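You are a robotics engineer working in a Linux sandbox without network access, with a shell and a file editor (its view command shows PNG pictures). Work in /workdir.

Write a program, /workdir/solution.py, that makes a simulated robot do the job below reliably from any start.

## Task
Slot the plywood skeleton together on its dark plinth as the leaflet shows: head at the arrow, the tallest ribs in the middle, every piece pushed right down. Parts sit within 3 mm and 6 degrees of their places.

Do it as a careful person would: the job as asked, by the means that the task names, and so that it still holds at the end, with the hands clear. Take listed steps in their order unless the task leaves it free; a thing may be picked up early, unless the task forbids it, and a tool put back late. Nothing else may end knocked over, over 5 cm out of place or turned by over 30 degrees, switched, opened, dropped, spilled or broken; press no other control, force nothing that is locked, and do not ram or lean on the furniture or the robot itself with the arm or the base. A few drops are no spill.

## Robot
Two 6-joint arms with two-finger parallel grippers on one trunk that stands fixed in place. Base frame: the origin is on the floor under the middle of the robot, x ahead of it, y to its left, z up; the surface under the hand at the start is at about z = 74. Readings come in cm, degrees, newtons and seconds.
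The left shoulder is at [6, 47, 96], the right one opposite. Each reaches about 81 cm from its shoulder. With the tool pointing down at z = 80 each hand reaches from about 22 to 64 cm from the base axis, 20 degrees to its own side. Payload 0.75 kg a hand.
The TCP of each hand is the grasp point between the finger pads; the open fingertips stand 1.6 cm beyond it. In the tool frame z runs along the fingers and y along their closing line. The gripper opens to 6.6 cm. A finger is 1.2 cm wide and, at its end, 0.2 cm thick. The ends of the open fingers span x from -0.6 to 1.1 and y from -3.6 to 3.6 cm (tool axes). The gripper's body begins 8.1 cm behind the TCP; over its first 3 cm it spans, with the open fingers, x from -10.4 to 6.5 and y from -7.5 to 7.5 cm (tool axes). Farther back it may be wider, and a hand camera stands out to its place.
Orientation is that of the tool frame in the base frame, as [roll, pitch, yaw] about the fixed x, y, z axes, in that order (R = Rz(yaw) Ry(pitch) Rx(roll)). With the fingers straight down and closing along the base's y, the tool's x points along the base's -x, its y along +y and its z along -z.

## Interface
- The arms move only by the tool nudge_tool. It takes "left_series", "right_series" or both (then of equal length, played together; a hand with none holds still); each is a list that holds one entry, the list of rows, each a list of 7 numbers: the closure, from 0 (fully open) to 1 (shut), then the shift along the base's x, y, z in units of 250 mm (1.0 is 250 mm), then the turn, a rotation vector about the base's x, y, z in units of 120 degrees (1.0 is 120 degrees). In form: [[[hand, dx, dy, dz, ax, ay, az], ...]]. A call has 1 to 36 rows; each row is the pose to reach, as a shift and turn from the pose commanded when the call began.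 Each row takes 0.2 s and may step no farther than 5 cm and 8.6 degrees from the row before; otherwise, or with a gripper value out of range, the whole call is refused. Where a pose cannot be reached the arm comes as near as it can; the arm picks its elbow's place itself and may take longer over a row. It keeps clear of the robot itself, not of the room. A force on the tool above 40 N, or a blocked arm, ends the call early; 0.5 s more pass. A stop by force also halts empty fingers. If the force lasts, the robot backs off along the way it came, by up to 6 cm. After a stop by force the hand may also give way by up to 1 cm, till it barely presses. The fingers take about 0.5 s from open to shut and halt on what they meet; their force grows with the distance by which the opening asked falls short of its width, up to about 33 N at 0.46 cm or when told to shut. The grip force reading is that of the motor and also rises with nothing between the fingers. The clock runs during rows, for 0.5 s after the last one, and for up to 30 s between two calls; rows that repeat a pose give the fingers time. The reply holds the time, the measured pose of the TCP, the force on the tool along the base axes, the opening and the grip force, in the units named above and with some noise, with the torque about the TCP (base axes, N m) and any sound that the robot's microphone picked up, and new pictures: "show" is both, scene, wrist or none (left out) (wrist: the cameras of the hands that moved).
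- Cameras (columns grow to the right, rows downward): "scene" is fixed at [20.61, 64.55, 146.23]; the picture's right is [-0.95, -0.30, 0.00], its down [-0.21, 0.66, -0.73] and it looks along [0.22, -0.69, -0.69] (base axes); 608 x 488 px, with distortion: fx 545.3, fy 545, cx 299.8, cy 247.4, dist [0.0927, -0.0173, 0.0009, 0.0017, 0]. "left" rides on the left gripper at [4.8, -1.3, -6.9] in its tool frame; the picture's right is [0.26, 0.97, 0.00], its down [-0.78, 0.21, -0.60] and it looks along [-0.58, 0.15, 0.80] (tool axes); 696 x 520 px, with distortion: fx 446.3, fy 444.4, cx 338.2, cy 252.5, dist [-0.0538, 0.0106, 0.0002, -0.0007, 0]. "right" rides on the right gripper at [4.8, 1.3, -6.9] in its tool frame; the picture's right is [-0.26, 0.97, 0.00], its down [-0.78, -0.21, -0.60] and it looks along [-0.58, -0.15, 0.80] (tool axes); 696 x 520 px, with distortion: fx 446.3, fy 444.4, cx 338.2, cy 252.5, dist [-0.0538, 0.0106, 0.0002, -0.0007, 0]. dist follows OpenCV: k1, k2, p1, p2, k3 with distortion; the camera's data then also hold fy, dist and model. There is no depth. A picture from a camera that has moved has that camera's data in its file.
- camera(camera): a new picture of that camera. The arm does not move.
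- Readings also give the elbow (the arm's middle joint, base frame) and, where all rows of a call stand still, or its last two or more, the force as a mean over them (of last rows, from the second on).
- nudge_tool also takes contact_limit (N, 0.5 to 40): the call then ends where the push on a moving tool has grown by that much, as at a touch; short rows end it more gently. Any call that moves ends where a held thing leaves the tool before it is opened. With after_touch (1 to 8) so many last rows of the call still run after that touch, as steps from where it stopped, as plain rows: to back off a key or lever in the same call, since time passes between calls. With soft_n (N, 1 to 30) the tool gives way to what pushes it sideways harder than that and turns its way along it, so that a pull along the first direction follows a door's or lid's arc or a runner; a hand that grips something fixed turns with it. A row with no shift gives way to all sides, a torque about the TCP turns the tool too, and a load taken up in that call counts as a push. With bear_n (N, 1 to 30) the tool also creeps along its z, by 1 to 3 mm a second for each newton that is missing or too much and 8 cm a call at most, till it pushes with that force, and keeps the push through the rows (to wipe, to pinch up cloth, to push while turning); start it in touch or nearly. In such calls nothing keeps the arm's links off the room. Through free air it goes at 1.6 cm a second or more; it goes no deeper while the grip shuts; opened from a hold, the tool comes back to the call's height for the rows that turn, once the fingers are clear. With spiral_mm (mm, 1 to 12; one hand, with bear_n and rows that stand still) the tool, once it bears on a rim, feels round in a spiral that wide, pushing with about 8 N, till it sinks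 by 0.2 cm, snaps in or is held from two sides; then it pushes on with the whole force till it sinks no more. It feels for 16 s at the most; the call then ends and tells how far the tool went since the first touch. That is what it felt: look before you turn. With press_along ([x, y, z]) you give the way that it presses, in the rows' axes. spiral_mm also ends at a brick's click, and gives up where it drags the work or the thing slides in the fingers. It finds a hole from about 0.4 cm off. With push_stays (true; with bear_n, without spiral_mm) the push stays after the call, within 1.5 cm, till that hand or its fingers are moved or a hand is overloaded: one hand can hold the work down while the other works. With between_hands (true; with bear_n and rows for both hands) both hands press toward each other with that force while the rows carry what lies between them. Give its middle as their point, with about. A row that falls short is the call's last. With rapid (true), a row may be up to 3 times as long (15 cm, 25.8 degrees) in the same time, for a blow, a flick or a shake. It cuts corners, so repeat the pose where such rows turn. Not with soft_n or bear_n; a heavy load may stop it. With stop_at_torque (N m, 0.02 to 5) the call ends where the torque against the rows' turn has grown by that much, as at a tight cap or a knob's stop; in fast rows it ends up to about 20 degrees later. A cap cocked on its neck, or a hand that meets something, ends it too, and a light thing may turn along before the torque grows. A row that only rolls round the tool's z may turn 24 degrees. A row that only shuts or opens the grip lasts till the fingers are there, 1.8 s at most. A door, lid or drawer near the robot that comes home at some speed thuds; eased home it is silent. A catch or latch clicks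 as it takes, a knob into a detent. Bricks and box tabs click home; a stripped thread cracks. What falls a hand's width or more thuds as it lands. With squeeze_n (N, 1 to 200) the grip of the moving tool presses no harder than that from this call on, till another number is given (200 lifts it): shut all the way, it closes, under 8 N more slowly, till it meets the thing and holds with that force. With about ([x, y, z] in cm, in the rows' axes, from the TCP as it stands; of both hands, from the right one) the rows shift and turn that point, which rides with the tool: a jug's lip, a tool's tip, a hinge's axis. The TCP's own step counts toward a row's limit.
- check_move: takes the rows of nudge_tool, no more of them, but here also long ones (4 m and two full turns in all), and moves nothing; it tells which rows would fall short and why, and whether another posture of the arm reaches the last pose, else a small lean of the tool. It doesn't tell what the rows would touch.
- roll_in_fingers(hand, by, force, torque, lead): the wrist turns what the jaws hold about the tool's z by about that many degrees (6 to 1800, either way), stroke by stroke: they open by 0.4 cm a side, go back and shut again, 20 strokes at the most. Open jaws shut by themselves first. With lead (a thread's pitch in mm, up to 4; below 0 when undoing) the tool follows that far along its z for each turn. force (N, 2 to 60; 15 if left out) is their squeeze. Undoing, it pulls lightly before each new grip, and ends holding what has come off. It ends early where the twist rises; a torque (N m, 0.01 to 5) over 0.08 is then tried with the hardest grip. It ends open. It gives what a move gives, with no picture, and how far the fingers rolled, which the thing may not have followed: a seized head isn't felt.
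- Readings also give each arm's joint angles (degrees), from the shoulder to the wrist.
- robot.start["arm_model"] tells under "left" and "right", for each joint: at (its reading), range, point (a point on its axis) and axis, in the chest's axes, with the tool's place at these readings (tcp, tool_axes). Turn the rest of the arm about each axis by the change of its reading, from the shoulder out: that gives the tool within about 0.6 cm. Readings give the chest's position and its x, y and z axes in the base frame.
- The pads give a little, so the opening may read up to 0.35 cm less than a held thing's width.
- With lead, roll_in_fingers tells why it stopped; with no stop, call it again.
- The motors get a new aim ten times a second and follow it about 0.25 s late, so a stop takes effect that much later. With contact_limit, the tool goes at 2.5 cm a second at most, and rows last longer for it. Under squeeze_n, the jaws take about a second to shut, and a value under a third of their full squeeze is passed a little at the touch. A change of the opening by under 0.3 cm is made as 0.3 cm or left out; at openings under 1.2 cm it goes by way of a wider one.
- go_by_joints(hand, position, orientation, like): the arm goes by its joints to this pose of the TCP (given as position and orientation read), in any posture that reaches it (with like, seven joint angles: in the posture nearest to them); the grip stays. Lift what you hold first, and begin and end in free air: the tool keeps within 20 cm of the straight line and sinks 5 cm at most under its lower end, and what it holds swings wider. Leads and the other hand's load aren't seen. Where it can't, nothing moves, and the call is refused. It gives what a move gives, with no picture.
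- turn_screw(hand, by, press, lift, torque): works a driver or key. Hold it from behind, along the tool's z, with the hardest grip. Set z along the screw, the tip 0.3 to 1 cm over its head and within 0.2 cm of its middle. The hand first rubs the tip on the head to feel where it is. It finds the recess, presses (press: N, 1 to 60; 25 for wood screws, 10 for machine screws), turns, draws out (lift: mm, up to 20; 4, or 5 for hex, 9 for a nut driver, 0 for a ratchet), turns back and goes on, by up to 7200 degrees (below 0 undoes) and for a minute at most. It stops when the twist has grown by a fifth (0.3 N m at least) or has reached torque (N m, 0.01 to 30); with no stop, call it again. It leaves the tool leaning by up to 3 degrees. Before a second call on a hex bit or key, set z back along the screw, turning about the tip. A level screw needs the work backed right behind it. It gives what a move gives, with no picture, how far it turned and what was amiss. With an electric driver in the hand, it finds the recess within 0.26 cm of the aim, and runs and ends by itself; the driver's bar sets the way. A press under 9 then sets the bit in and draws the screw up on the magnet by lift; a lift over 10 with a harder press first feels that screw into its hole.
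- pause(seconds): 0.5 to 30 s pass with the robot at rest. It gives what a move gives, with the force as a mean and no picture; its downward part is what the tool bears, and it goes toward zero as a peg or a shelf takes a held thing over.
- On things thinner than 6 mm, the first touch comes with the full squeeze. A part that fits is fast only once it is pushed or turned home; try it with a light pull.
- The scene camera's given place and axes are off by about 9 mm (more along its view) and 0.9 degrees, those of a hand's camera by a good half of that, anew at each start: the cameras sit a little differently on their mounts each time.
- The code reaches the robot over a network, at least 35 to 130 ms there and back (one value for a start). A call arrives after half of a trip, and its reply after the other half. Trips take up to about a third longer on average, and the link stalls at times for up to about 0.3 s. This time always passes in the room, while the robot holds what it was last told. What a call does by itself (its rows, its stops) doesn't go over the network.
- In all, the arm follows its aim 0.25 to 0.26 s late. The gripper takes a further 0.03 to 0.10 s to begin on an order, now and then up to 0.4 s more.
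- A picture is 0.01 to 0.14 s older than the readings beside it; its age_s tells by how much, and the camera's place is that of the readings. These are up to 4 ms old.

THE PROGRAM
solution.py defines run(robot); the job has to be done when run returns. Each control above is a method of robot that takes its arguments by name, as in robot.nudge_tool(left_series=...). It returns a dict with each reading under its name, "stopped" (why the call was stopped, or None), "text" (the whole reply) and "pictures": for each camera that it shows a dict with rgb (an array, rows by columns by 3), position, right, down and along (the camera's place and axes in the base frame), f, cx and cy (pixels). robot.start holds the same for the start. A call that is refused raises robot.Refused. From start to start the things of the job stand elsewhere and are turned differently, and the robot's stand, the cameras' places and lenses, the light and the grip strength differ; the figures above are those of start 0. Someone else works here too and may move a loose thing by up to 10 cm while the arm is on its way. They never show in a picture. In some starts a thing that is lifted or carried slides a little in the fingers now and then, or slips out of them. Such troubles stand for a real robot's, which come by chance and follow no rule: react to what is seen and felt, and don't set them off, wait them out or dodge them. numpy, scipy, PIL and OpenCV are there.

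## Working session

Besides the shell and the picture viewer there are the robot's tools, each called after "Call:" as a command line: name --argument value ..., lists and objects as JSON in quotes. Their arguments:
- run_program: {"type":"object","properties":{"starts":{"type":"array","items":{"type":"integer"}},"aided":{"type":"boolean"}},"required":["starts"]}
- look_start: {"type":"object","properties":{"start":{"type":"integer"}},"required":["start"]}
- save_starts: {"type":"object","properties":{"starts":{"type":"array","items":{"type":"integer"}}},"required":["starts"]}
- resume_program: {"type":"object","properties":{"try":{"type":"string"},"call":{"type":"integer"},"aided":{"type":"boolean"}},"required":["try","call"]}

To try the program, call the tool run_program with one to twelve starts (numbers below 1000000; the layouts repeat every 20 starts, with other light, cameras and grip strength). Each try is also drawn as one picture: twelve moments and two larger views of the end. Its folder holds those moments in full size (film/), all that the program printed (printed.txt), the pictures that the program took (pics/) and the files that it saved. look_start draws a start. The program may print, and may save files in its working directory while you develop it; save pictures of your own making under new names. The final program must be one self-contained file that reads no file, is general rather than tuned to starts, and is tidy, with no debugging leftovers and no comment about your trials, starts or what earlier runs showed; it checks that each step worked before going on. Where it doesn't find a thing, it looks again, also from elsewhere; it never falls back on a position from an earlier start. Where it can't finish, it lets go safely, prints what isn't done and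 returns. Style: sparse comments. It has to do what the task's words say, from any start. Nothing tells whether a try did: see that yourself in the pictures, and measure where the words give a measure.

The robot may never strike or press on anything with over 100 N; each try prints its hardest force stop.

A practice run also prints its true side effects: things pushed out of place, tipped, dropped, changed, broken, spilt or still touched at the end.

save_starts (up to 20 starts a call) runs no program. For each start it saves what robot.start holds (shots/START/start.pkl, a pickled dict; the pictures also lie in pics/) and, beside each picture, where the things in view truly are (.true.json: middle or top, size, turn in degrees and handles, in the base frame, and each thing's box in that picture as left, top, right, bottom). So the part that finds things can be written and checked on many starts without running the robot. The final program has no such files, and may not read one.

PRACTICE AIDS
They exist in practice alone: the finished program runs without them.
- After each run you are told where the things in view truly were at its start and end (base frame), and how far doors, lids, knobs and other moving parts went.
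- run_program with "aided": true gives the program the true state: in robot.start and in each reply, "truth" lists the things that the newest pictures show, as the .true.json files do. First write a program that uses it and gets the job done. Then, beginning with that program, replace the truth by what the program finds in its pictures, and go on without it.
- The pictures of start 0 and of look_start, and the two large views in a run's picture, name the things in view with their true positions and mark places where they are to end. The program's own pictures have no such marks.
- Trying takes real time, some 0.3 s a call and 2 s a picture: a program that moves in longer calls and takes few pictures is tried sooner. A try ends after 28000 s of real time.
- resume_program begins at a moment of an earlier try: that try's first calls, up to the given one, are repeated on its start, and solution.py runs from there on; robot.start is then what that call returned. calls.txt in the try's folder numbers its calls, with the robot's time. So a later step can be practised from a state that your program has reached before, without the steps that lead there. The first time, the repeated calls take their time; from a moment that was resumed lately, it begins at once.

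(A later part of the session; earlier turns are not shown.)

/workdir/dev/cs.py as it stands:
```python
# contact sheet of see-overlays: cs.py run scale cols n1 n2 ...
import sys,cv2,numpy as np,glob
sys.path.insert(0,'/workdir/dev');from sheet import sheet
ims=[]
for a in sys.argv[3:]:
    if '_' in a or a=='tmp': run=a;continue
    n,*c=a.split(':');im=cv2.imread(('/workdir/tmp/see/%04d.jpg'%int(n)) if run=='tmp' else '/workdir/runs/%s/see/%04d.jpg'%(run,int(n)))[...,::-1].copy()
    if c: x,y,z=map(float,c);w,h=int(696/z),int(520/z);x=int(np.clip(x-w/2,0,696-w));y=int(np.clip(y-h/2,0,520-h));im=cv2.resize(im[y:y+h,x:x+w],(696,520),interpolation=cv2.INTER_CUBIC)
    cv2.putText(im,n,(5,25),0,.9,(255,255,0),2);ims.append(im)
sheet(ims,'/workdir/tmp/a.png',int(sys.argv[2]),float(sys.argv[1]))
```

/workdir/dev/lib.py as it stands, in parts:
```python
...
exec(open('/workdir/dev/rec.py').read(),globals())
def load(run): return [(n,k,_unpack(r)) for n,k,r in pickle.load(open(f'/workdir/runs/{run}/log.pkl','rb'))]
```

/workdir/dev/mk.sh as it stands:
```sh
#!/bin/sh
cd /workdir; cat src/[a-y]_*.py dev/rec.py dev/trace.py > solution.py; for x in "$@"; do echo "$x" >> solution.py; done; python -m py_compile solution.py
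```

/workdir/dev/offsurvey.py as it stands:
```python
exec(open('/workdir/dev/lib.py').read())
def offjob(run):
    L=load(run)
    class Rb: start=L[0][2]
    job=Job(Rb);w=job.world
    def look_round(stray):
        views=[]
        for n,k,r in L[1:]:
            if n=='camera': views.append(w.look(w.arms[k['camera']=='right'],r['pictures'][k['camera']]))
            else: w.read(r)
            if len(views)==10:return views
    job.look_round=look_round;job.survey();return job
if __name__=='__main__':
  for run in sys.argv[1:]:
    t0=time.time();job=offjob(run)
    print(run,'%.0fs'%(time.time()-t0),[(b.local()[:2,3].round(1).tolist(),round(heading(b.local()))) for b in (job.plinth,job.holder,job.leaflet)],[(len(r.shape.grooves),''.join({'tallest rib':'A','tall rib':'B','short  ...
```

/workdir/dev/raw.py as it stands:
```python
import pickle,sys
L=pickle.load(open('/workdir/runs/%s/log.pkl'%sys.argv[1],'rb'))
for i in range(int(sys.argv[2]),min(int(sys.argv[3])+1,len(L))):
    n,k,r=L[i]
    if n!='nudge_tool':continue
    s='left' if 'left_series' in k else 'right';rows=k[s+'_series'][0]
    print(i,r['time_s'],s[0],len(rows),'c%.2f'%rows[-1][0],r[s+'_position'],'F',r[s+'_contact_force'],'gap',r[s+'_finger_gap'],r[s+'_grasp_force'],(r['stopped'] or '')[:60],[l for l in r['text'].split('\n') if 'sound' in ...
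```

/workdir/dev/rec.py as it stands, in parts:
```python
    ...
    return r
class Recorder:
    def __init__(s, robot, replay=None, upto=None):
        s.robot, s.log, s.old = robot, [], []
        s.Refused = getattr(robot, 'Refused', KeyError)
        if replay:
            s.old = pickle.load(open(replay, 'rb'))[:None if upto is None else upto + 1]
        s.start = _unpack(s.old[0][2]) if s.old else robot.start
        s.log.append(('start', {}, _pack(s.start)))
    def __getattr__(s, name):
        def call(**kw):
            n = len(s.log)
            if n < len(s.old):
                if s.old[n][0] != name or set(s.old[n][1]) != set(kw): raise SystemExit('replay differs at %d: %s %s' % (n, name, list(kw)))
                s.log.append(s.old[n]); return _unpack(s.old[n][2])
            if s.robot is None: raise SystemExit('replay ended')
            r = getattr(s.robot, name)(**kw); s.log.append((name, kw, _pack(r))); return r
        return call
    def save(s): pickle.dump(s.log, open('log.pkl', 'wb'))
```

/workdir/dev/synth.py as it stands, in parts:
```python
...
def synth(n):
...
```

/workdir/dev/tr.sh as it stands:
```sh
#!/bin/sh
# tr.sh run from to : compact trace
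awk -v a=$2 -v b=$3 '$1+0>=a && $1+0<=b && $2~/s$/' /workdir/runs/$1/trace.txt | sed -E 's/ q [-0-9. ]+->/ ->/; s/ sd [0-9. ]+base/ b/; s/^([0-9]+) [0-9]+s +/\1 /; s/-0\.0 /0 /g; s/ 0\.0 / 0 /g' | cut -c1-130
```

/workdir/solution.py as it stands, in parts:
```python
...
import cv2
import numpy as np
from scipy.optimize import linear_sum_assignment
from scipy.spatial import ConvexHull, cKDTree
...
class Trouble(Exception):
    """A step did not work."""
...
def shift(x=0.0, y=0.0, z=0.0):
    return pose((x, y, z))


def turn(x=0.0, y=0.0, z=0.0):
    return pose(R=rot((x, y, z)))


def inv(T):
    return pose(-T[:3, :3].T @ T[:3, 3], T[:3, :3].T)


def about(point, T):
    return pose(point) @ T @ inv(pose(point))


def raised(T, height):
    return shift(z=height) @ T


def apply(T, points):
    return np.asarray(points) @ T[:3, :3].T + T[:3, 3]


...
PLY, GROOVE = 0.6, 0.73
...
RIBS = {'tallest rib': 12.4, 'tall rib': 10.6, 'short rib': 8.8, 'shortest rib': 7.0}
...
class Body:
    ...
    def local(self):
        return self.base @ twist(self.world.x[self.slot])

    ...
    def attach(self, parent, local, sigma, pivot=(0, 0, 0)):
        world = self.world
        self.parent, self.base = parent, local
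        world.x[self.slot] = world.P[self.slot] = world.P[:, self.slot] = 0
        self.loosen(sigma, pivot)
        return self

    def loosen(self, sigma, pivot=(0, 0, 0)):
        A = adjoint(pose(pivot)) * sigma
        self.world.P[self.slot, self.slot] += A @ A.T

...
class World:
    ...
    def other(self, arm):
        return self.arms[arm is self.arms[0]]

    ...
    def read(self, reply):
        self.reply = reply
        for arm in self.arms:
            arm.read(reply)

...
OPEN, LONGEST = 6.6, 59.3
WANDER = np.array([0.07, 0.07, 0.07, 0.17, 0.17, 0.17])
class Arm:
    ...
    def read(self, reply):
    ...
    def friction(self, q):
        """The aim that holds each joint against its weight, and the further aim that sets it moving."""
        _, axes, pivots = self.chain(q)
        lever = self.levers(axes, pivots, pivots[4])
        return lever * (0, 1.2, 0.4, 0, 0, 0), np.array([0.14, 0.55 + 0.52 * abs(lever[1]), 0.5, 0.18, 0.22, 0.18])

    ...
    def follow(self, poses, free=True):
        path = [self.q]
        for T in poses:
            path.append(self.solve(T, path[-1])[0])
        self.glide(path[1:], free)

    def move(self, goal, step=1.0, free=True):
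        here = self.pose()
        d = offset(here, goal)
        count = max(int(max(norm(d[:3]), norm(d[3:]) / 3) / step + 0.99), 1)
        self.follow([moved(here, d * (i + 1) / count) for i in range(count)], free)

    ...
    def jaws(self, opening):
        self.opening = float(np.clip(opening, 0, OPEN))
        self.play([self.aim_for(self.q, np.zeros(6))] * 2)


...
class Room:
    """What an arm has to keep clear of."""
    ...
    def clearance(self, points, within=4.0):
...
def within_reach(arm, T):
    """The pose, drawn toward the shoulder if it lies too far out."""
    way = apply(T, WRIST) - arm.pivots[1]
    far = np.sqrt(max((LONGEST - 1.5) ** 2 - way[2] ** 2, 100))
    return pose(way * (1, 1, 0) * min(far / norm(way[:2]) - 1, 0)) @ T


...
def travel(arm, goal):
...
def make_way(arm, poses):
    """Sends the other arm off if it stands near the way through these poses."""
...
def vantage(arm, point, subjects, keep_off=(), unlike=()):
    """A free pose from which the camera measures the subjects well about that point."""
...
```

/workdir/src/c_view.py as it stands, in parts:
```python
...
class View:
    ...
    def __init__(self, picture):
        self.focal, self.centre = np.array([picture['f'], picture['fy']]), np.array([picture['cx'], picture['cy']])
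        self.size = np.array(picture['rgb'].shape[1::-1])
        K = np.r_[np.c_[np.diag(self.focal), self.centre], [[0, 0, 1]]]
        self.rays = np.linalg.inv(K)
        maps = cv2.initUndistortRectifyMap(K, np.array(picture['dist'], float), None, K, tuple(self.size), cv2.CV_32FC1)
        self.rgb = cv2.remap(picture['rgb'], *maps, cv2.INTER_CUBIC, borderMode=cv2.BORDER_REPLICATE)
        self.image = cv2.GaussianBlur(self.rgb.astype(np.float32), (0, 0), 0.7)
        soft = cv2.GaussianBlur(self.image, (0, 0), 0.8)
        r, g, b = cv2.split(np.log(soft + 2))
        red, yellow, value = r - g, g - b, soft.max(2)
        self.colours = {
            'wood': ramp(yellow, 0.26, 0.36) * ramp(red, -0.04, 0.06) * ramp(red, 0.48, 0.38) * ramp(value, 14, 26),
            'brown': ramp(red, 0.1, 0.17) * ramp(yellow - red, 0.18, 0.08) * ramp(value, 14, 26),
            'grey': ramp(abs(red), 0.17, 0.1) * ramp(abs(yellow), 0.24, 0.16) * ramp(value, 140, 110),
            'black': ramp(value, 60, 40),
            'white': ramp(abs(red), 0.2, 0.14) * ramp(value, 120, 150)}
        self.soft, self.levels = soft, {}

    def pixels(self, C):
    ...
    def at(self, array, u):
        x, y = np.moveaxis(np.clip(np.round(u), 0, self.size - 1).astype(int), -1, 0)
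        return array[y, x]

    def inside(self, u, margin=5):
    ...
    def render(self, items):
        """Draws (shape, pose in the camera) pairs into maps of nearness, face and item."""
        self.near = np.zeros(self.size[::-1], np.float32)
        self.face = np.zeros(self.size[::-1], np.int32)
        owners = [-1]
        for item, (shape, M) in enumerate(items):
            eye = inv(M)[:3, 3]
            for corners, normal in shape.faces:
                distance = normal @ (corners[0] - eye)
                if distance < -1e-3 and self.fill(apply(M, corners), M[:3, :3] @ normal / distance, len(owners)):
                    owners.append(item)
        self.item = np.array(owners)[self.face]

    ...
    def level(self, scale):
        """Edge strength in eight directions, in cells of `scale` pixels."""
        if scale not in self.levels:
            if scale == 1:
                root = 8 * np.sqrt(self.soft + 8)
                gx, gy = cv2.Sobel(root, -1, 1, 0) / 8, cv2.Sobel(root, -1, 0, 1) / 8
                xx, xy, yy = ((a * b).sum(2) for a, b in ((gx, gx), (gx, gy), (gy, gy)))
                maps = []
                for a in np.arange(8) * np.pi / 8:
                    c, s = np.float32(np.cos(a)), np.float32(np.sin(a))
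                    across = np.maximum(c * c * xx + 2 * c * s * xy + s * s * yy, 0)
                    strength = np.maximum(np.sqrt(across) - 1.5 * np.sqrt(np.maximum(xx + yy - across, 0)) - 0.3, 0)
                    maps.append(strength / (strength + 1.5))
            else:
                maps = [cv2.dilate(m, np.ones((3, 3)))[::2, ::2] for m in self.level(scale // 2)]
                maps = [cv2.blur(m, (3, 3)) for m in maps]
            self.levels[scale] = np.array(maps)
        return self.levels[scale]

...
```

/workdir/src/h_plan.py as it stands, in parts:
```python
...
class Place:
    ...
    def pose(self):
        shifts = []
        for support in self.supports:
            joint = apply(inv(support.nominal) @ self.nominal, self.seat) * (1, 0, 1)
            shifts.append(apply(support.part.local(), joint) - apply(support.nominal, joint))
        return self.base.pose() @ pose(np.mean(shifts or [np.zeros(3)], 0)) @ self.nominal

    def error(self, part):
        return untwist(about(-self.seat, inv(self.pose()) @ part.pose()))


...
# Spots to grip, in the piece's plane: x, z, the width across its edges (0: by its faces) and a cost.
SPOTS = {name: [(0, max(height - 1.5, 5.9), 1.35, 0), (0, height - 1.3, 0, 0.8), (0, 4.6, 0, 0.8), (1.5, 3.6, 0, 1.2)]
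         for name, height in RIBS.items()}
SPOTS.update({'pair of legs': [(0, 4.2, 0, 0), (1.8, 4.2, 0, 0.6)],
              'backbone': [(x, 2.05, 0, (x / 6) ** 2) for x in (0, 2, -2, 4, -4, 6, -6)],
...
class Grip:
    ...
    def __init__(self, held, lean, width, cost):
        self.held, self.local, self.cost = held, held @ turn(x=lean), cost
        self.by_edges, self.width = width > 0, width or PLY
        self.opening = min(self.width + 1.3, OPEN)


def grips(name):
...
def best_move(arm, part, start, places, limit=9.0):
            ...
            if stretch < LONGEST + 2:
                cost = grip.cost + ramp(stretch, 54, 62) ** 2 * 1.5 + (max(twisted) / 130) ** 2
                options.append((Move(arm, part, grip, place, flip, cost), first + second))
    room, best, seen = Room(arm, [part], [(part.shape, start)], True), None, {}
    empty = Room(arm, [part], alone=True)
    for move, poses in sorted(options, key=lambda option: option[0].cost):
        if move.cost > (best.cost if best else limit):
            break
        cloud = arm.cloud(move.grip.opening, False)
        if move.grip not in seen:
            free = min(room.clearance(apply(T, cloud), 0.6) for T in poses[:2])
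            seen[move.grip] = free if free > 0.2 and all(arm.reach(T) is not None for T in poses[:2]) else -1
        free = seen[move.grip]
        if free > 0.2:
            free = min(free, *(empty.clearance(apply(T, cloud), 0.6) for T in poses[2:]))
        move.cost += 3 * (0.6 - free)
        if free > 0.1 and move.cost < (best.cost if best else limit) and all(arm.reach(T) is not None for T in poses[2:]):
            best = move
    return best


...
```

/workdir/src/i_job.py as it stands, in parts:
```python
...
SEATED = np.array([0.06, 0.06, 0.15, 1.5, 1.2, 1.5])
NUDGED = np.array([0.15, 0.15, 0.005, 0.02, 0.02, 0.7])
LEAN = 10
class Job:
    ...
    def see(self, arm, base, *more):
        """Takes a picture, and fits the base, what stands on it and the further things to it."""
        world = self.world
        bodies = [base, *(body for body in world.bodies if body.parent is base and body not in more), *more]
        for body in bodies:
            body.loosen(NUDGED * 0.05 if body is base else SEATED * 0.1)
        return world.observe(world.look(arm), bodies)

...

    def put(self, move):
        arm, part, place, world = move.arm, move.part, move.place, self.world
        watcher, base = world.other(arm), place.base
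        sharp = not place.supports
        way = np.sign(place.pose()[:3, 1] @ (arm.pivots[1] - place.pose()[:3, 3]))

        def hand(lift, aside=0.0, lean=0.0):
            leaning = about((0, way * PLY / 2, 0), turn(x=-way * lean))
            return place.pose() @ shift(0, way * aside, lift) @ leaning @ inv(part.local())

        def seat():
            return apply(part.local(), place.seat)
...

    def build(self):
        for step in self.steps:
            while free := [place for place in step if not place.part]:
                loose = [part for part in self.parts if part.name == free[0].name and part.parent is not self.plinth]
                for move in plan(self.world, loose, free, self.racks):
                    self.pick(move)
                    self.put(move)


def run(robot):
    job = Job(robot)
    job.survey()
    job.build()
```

View /workdir/tmp/a.png

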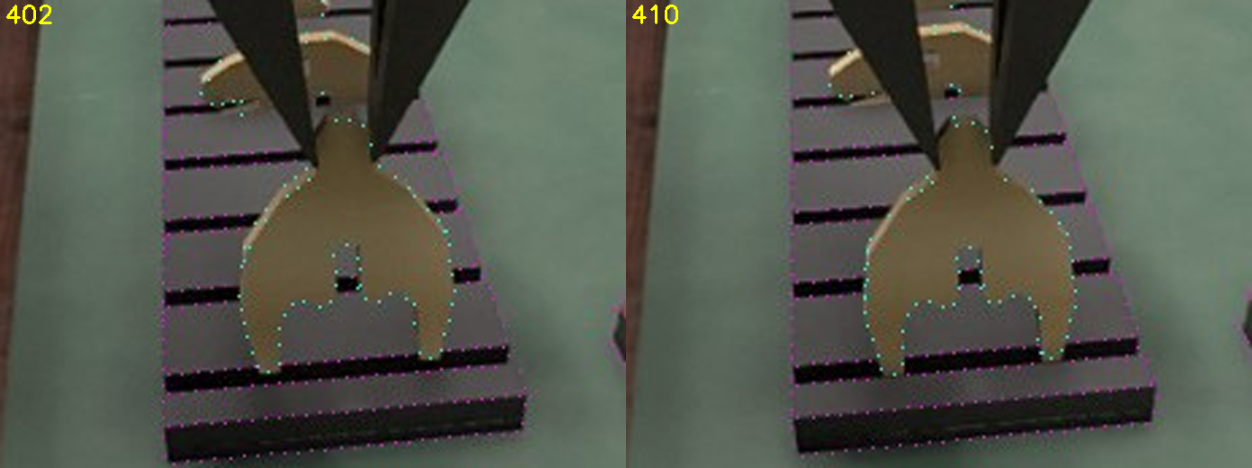

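```bash
cd /workdir
python - <<'E'
s=open('src/c_view.py').read()
s=s.replace("        self.soft, self.levels = soft, {}\n","        self.colours = {name: shade.astype(np.float16) for name, shade in self.colours.items()}\n        self.levels = {}\n")
s=s.replace("root = 8 * np.sqrt(self.soft + 8)","root = 8 * np.sqrt(cv2.GaussianBlur(self.image, (0, 0), 0.8) + 8)")
s=s.replace("maps = [cv2.dilate(m, np.ones((3, 3)))[::2, ::2] for m in self.level(scale // 2)]","maps = [cv2.dilate(np.float32(m), np.ones((3, 3)))[::2, ::2] for m in self.level(scale // 2)]").replace("self.levels[scale] = np.array(maps)","self.levels[scale] = np.array(maps, np.float16)")
s=s.replace("        return array[y, x]\n","        return array[y, x].astype(np.float32) if array.dtype == np.float16 else array[y, x]\n")
s=s.replace("np.zeros(self.size[::-1], np.int32)","np.zeros(self.size[::-1], np.int16)").replace("np.array(owners)[self.face]","np.array(owners, np.int8)[self.face]")
open('src/c_view.py','w').write(s)

s=open('src/h_plan.py').read()
a=s.index('SPOTS = {name');b=s.index("SPOTS.update")
s=s[:a]+'''SPOTS = {name: [(0, height - 1.5, 1.35, 0)] * (height > 8) + [(0, height - 1.3, 0, 0.6), (1.5, 3.6, 0, 0.9), (1.9, 2.8, 0, 1.1)]
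         for name, height in RIBS.items()}
'''+s[b:]
s=s.replace("        self.opening = min(self.width + 1.3, OPEN)\n","        self.opening, self.release = min(self.width + 1.3, OPEN), self.width + 0.65\n")
s=s.replace('''        cloud = arm.cloud(move.grip.opening, False)
        if move.grip not in seen:
''','''        if move.grip not in seen:
            cloud = arm.cloud(move.grip.opening, False)
''').replace('''        if free > 0.2:
''','''        if free > 0.2:
            cloud = arm.cloud(move.grip.release, False)
''')
open('src/h_plan.py','w').write(s)

s=open('src/i_job.py').read()
a=s.index('    def put(self');b=s.index('    def build(self')
s=s[:a]+'''    def put(self, move):
        Fitting(self, move).run()

'''+s[b:]
s+='''

class Fitting:
    """Sets a held piece into its place, while the other hand's camera watches."""

    def __init__(self, job, move):
        self.job, self.world, self.move = job, job.world, move
        self.arm, self.part, self.place = move.arm, move.part, move.place
        self.watcher, self.base, self.lead = self.world.other(self.arm), self.place.base, self.place.lead
        T = self.place.pose()
        self.way = np.sign(T[:3, 1] @ (self.arm.pivots[1] - T[:3, 3]))
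        self.slant = (0, 0) if self.place.supports else (-0.28, LEAN)

    def hand(self, lift, aside=0.0, lean=0.0):
        leaning = about((0, self.way * PLY / 2, 0), turn(x=-self.way * lean))
        return self.place.pose() @ shift(0, self.way * aside, lift) @ leaning @ inv(self.part.local())

    def settle(self, goal, tries, free=True):
        self.arm.settle(goal, 0.08, apply(self.part.local(), self.place.seat), tries, free)

    def look(self, touched=True):
        """Gives the piece's shift and turn from its place."""
        if touched:
            self.base.loosen(NUDGED)
            self.part.loosen(self.move.sigma, self.move.spot)
            self.world.P[self.arm.wander, self.arm.wander] += np.diag(WANDER ** 2)
            for support in self.place.supports:
                support.part.loosen(SEATED, support.seat)
        for arm in (self.watcher, self.arm)[:1 + (self.move.grip.by_edges or not touched)]:
            self.job.see(arm, self.base, self.part)
        return self.place.error(self.part) * (1, self.way, 1, 1, 1, 1)

    def arrive(self):
        arm, world = self.arm, self.world
        room, cloud = Room(arm, alone=True), arm.cloud()
        poses = [within_reach(arm, self.hand(self.lead + h, *self.slant)) for h in np.arange(1.5, 30)]
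        above = next(T for T in poses if room.clearance(apply(T, cloud)) > 0.9)
        make_way(arm, [above])
        travel(arm, above)
        standing = [self.base] + [body for body in world.bodies if body.parent is self.base]
        point = apply(self.place.pose(), self.place.seat + (0, 0, self.lead))
        travel(self.watcher, vantage(self.watcher, point, [[self.part], standing],
                                     [self.hand(self.lead, *self.slant), self.hand(0)]))
        if self.watcher.gap < OPEN - 0.5:
            self.watcher.jaws(OPEN)
        self.base.loosen(NUDGED)
        self.look(False)

    def hover(self):
        self.arm.move(self.hand(self.lead + 0.45, *self.slant))
        self.look(False)
        self.settle(self.hand(self.lead + 0.4, *self.slant), 5)

    def into_slot(self):
        self.arm.move(self.hand(1.5), 0.4, False)
        self.look()
        self.settle(self.hand(1.45), 3, False)
        self.arm.move(self.hand(0.1), 0.3, False)
        return self.look()[2] < 0.6

    def into_mortise(self):
        """Leans the piece so that its lower edge dips in, slides it to the far wall and rights it there."""
        def glide(*stations):
            self.arm.follow([self.hand(self.lead + z, y, lean) for y, z, lean in stations], False)

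        glide(*((y, z, LEAN) for y, z in ((-0.28, 0.1), (-0.26, -0.15), (-0.1, -0.3), (0.15, -0.4), (0.4, -0.45))))
        push = 0.4
        while (error := self.look())[1] < -0.07 and push < 1:
            push += 0.3
            glide((push, -0.45, LEAN))
        if abs(error[0]) > 0.22 or abs(error[1]) > 0.2:
            return False
        glide(*((push * k, z, lean) for k, z, lean in
                ((1, -0.5, 8), (0.9, -0.55, 6), (0.8, -0.6, 4), (0.7, -0.7, 2), (0.5, -0.8, 0), (0.2, -0.9, 0))))
        return self.look()[2] < self.lead - 0.3

    def run(self):
        arm, part, place, base = self.arm, self.part, self.place, self.base
        self.arrive()
        for _ in range(8):
            self.hover()
            if self.into_slot() if place.supports else self.into_mortise():
                break
            arm.move(raised(arm.pose(), self.lead + 0.5 - place.error(part)[2]), 0.5, False)
        else:
            raise Trouble(f'the {part.name} does not go in')
        arm.move(self.hand(-0.3), 0.3, False)
        arm.jaws(self.move.grip.release)
        place.part = part.attach(base, inv(base.pose()) @ place.pose(), SEATED * 1.5, place.seat)
        base.loosen(NUDGED)
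        arm.move(within_reach(arm, raised(arm.pose(), 3)), 0.7)
        self.job.see(self.watcher, base, part)
'''
a=s.index('def run(robot)');b=s.index('class Fitting')
s=s[:a]+s[b:]+'\n\n'+s[a:b].rstrip()+'\n'
open('src/i_job.py','w').write(s)

s=open('dev/rec.py').read()
s=s.replace('''class Recorder:''','''def read_log(path):
    out = []
    with open(path, 'rb') as f:
        try:
            while True:
                x = pickle.load(f); out += x if isinstance(x, list) else [x]
        except EOFError: return out
class Log(list):
    def append(s, e):
        if not hasattr(s, 'f'): s.f = open('log.pkl' if os.getcwd() != '/workdir' else os.devnull, 'wb')
        pickle.dump(e, s.f); s.f.flush(); list.append(s, None)
class Recorder:''').replace("robot, [], []","robot, Log(), []").replace("pickle.load(open(replay, 'rb'))","read_log(replay)").replace("def save(s): pickle.dump(s.log, open('log.pkl', 'wb'))","def save(s): pass")
open('dev/rec.py','w').write(s)
s=open('dev/lib.py').read()
s=s.replace("pickle.load(open(f'/workdir/runs/{run}/log.pkl','rb'))","read_log(f'/workdir/runs/{run}/log.pkl')")
open('dev/lib.py','w').write(s)
s=open('dev/raw.py').read()
s=s.replace("L=pickle.load(open('/workdir/runs/%s/log.pkl'%sys.argv[1],'rb'))","import numpy as np\nexec(open('/workdir/dev/rec.py').read());L=read_log('/workdir/runs/%s/log.pkl'%sys.argv[1])")
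open('dev/raw.py','w').write(s)
E
(python dev/synth.py 0 1 2 3 4 5 6 7 8 9 > tmp/o1.txt 2>&1 &  python dev/synth.py 10 11 12 13 14 15 16 17 18 19 > tmp/o2.txt 2>&1; wait); cat tmp/o1.txt tmp/o2.txt | awk '{print $1,$2,$12,$13,$15}'; grep -c FAIL tmp/o1.txt tmp/o2.txt; df -h /workdir | tail -1; du -sh runs
```

```text
0 5s Rf(-2,4)t30=2.1 Lf(-2,4)t30=2.1 Lf(0,3)t0=0.2>Rf(0,3)t5=0.6
1 5s Rf(-2,4)t30=2.1 Lf(-2,4)t35=2.2 Lf(0,3)t0=0.3>Rf(0,3)t0=0.6
2 9s Rf(-2,4)t30=2.1 Lf(-2,4)t35=2.1 Lf(0,3)t5=0.2>Rf(0,3)t5=0.7
3 7s Lf(-2,4)t30=2.1 Lf(2,4)t35=2.9 Lf(0,3)t5=0.3>Rf(0,3)t5=0.7
4 11s Lf(-2,4)t30=2.0 Lf(0,6)t0=0.8>Rf(-2,4)t45=3.2 Lf(0,3)t0=0.2>Rf(0,3)t25=2.0
5 9s Lf(-2,4)t30=2.3 Lf(0,6)t15=1.3>Rf(-2,4)t30=2.1 Lf(0,3)t15=0.6>Rf(0,3)t0=0.6
6 5s Rf(-2,4)t30=2.1 Lf(-2,4)t35=2.1 Lf(0,3)t5=0.2>Rf(0,3)t5=0.6
7 5s Lf(-2,4)t30=2.1 Lf(-2,4)t20=2.4 Lf(0,3)t25=2.7
8 13s Lf(-2,4)t30=2.1 Lf(0,6)t0=0.9>Rf(-2,4)t30=2.2 Lf(0,3)t0=0.3>Rf(0,3)t5=0.7
9 4s Rf(-2,4)t30=2.1 Lf(-2,4)t40=2.9 Lf(0,3)t0=0.2>Rf(0,3)t5=0.6
10 6s Rf(-2,4)t30=2.1 Lf(-2,4)t35=2.1 Lf(0,3)t5=0.2>Rf(0,3)t0=0.6
11 9s Rf(-2,4)t30=2.0 Lf(0,6)t0=0.8>Rf(-2,4)t30=2.1 Lf(0,3)t0=0.2>Rf(0,3)t5=0.6
12 6s Rf(-2,4)t30=2.1 Lf(-2,4)t30=2.2 Lf(0,3)t0=0.3>Rf(0,3)t0=0.6
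13 4s Lf(-2,4)t30=2.1 Lf(-2,4)t30=2.1 Lf(0,3)t30=2.2
14 9s Lf(-2,4)t30=2.1 Lf(0,6)t0=0.8>Rf(-2,4)t35=2.1 Lf(0,3)t0=0.2>Rf(0,3)t10=1.2
15 6s Rf(-2,4)t30=2.1 Lf(-2,4)t35=2.2 Lf(0,3)t0=0.3>Rf(0,3)t5=0.7
16 6s Lf(-2,4)t30=2.1 Lf(-2,4)t45=3.2 Lf(0,3)t10=0.4>Rf(0,3)t0=0.7
17 6s Lf(-2,4)t30=2.1 Lf(-2,4)t35=2.5 Lf(0,3)t0=0.3>Rf(0,3)t0=0.6
18 6s Lf(-2,4)t30=2.1 Lf(-2,4)t35=2.4 Lf(0,3)t0=0.2>Rf(0,3)t5=0.7
19 7s Rf(-2,4)t30=2.1 Lf(-2,4)t30=2.2 Lf(0,3)t0=0.3>Rf(0,3)t0=0.6
tmp/o1.txt:0
tmp/o2.txt:0
/dev/vda        252G  2.1G   80G   3% /
551M	runs
```

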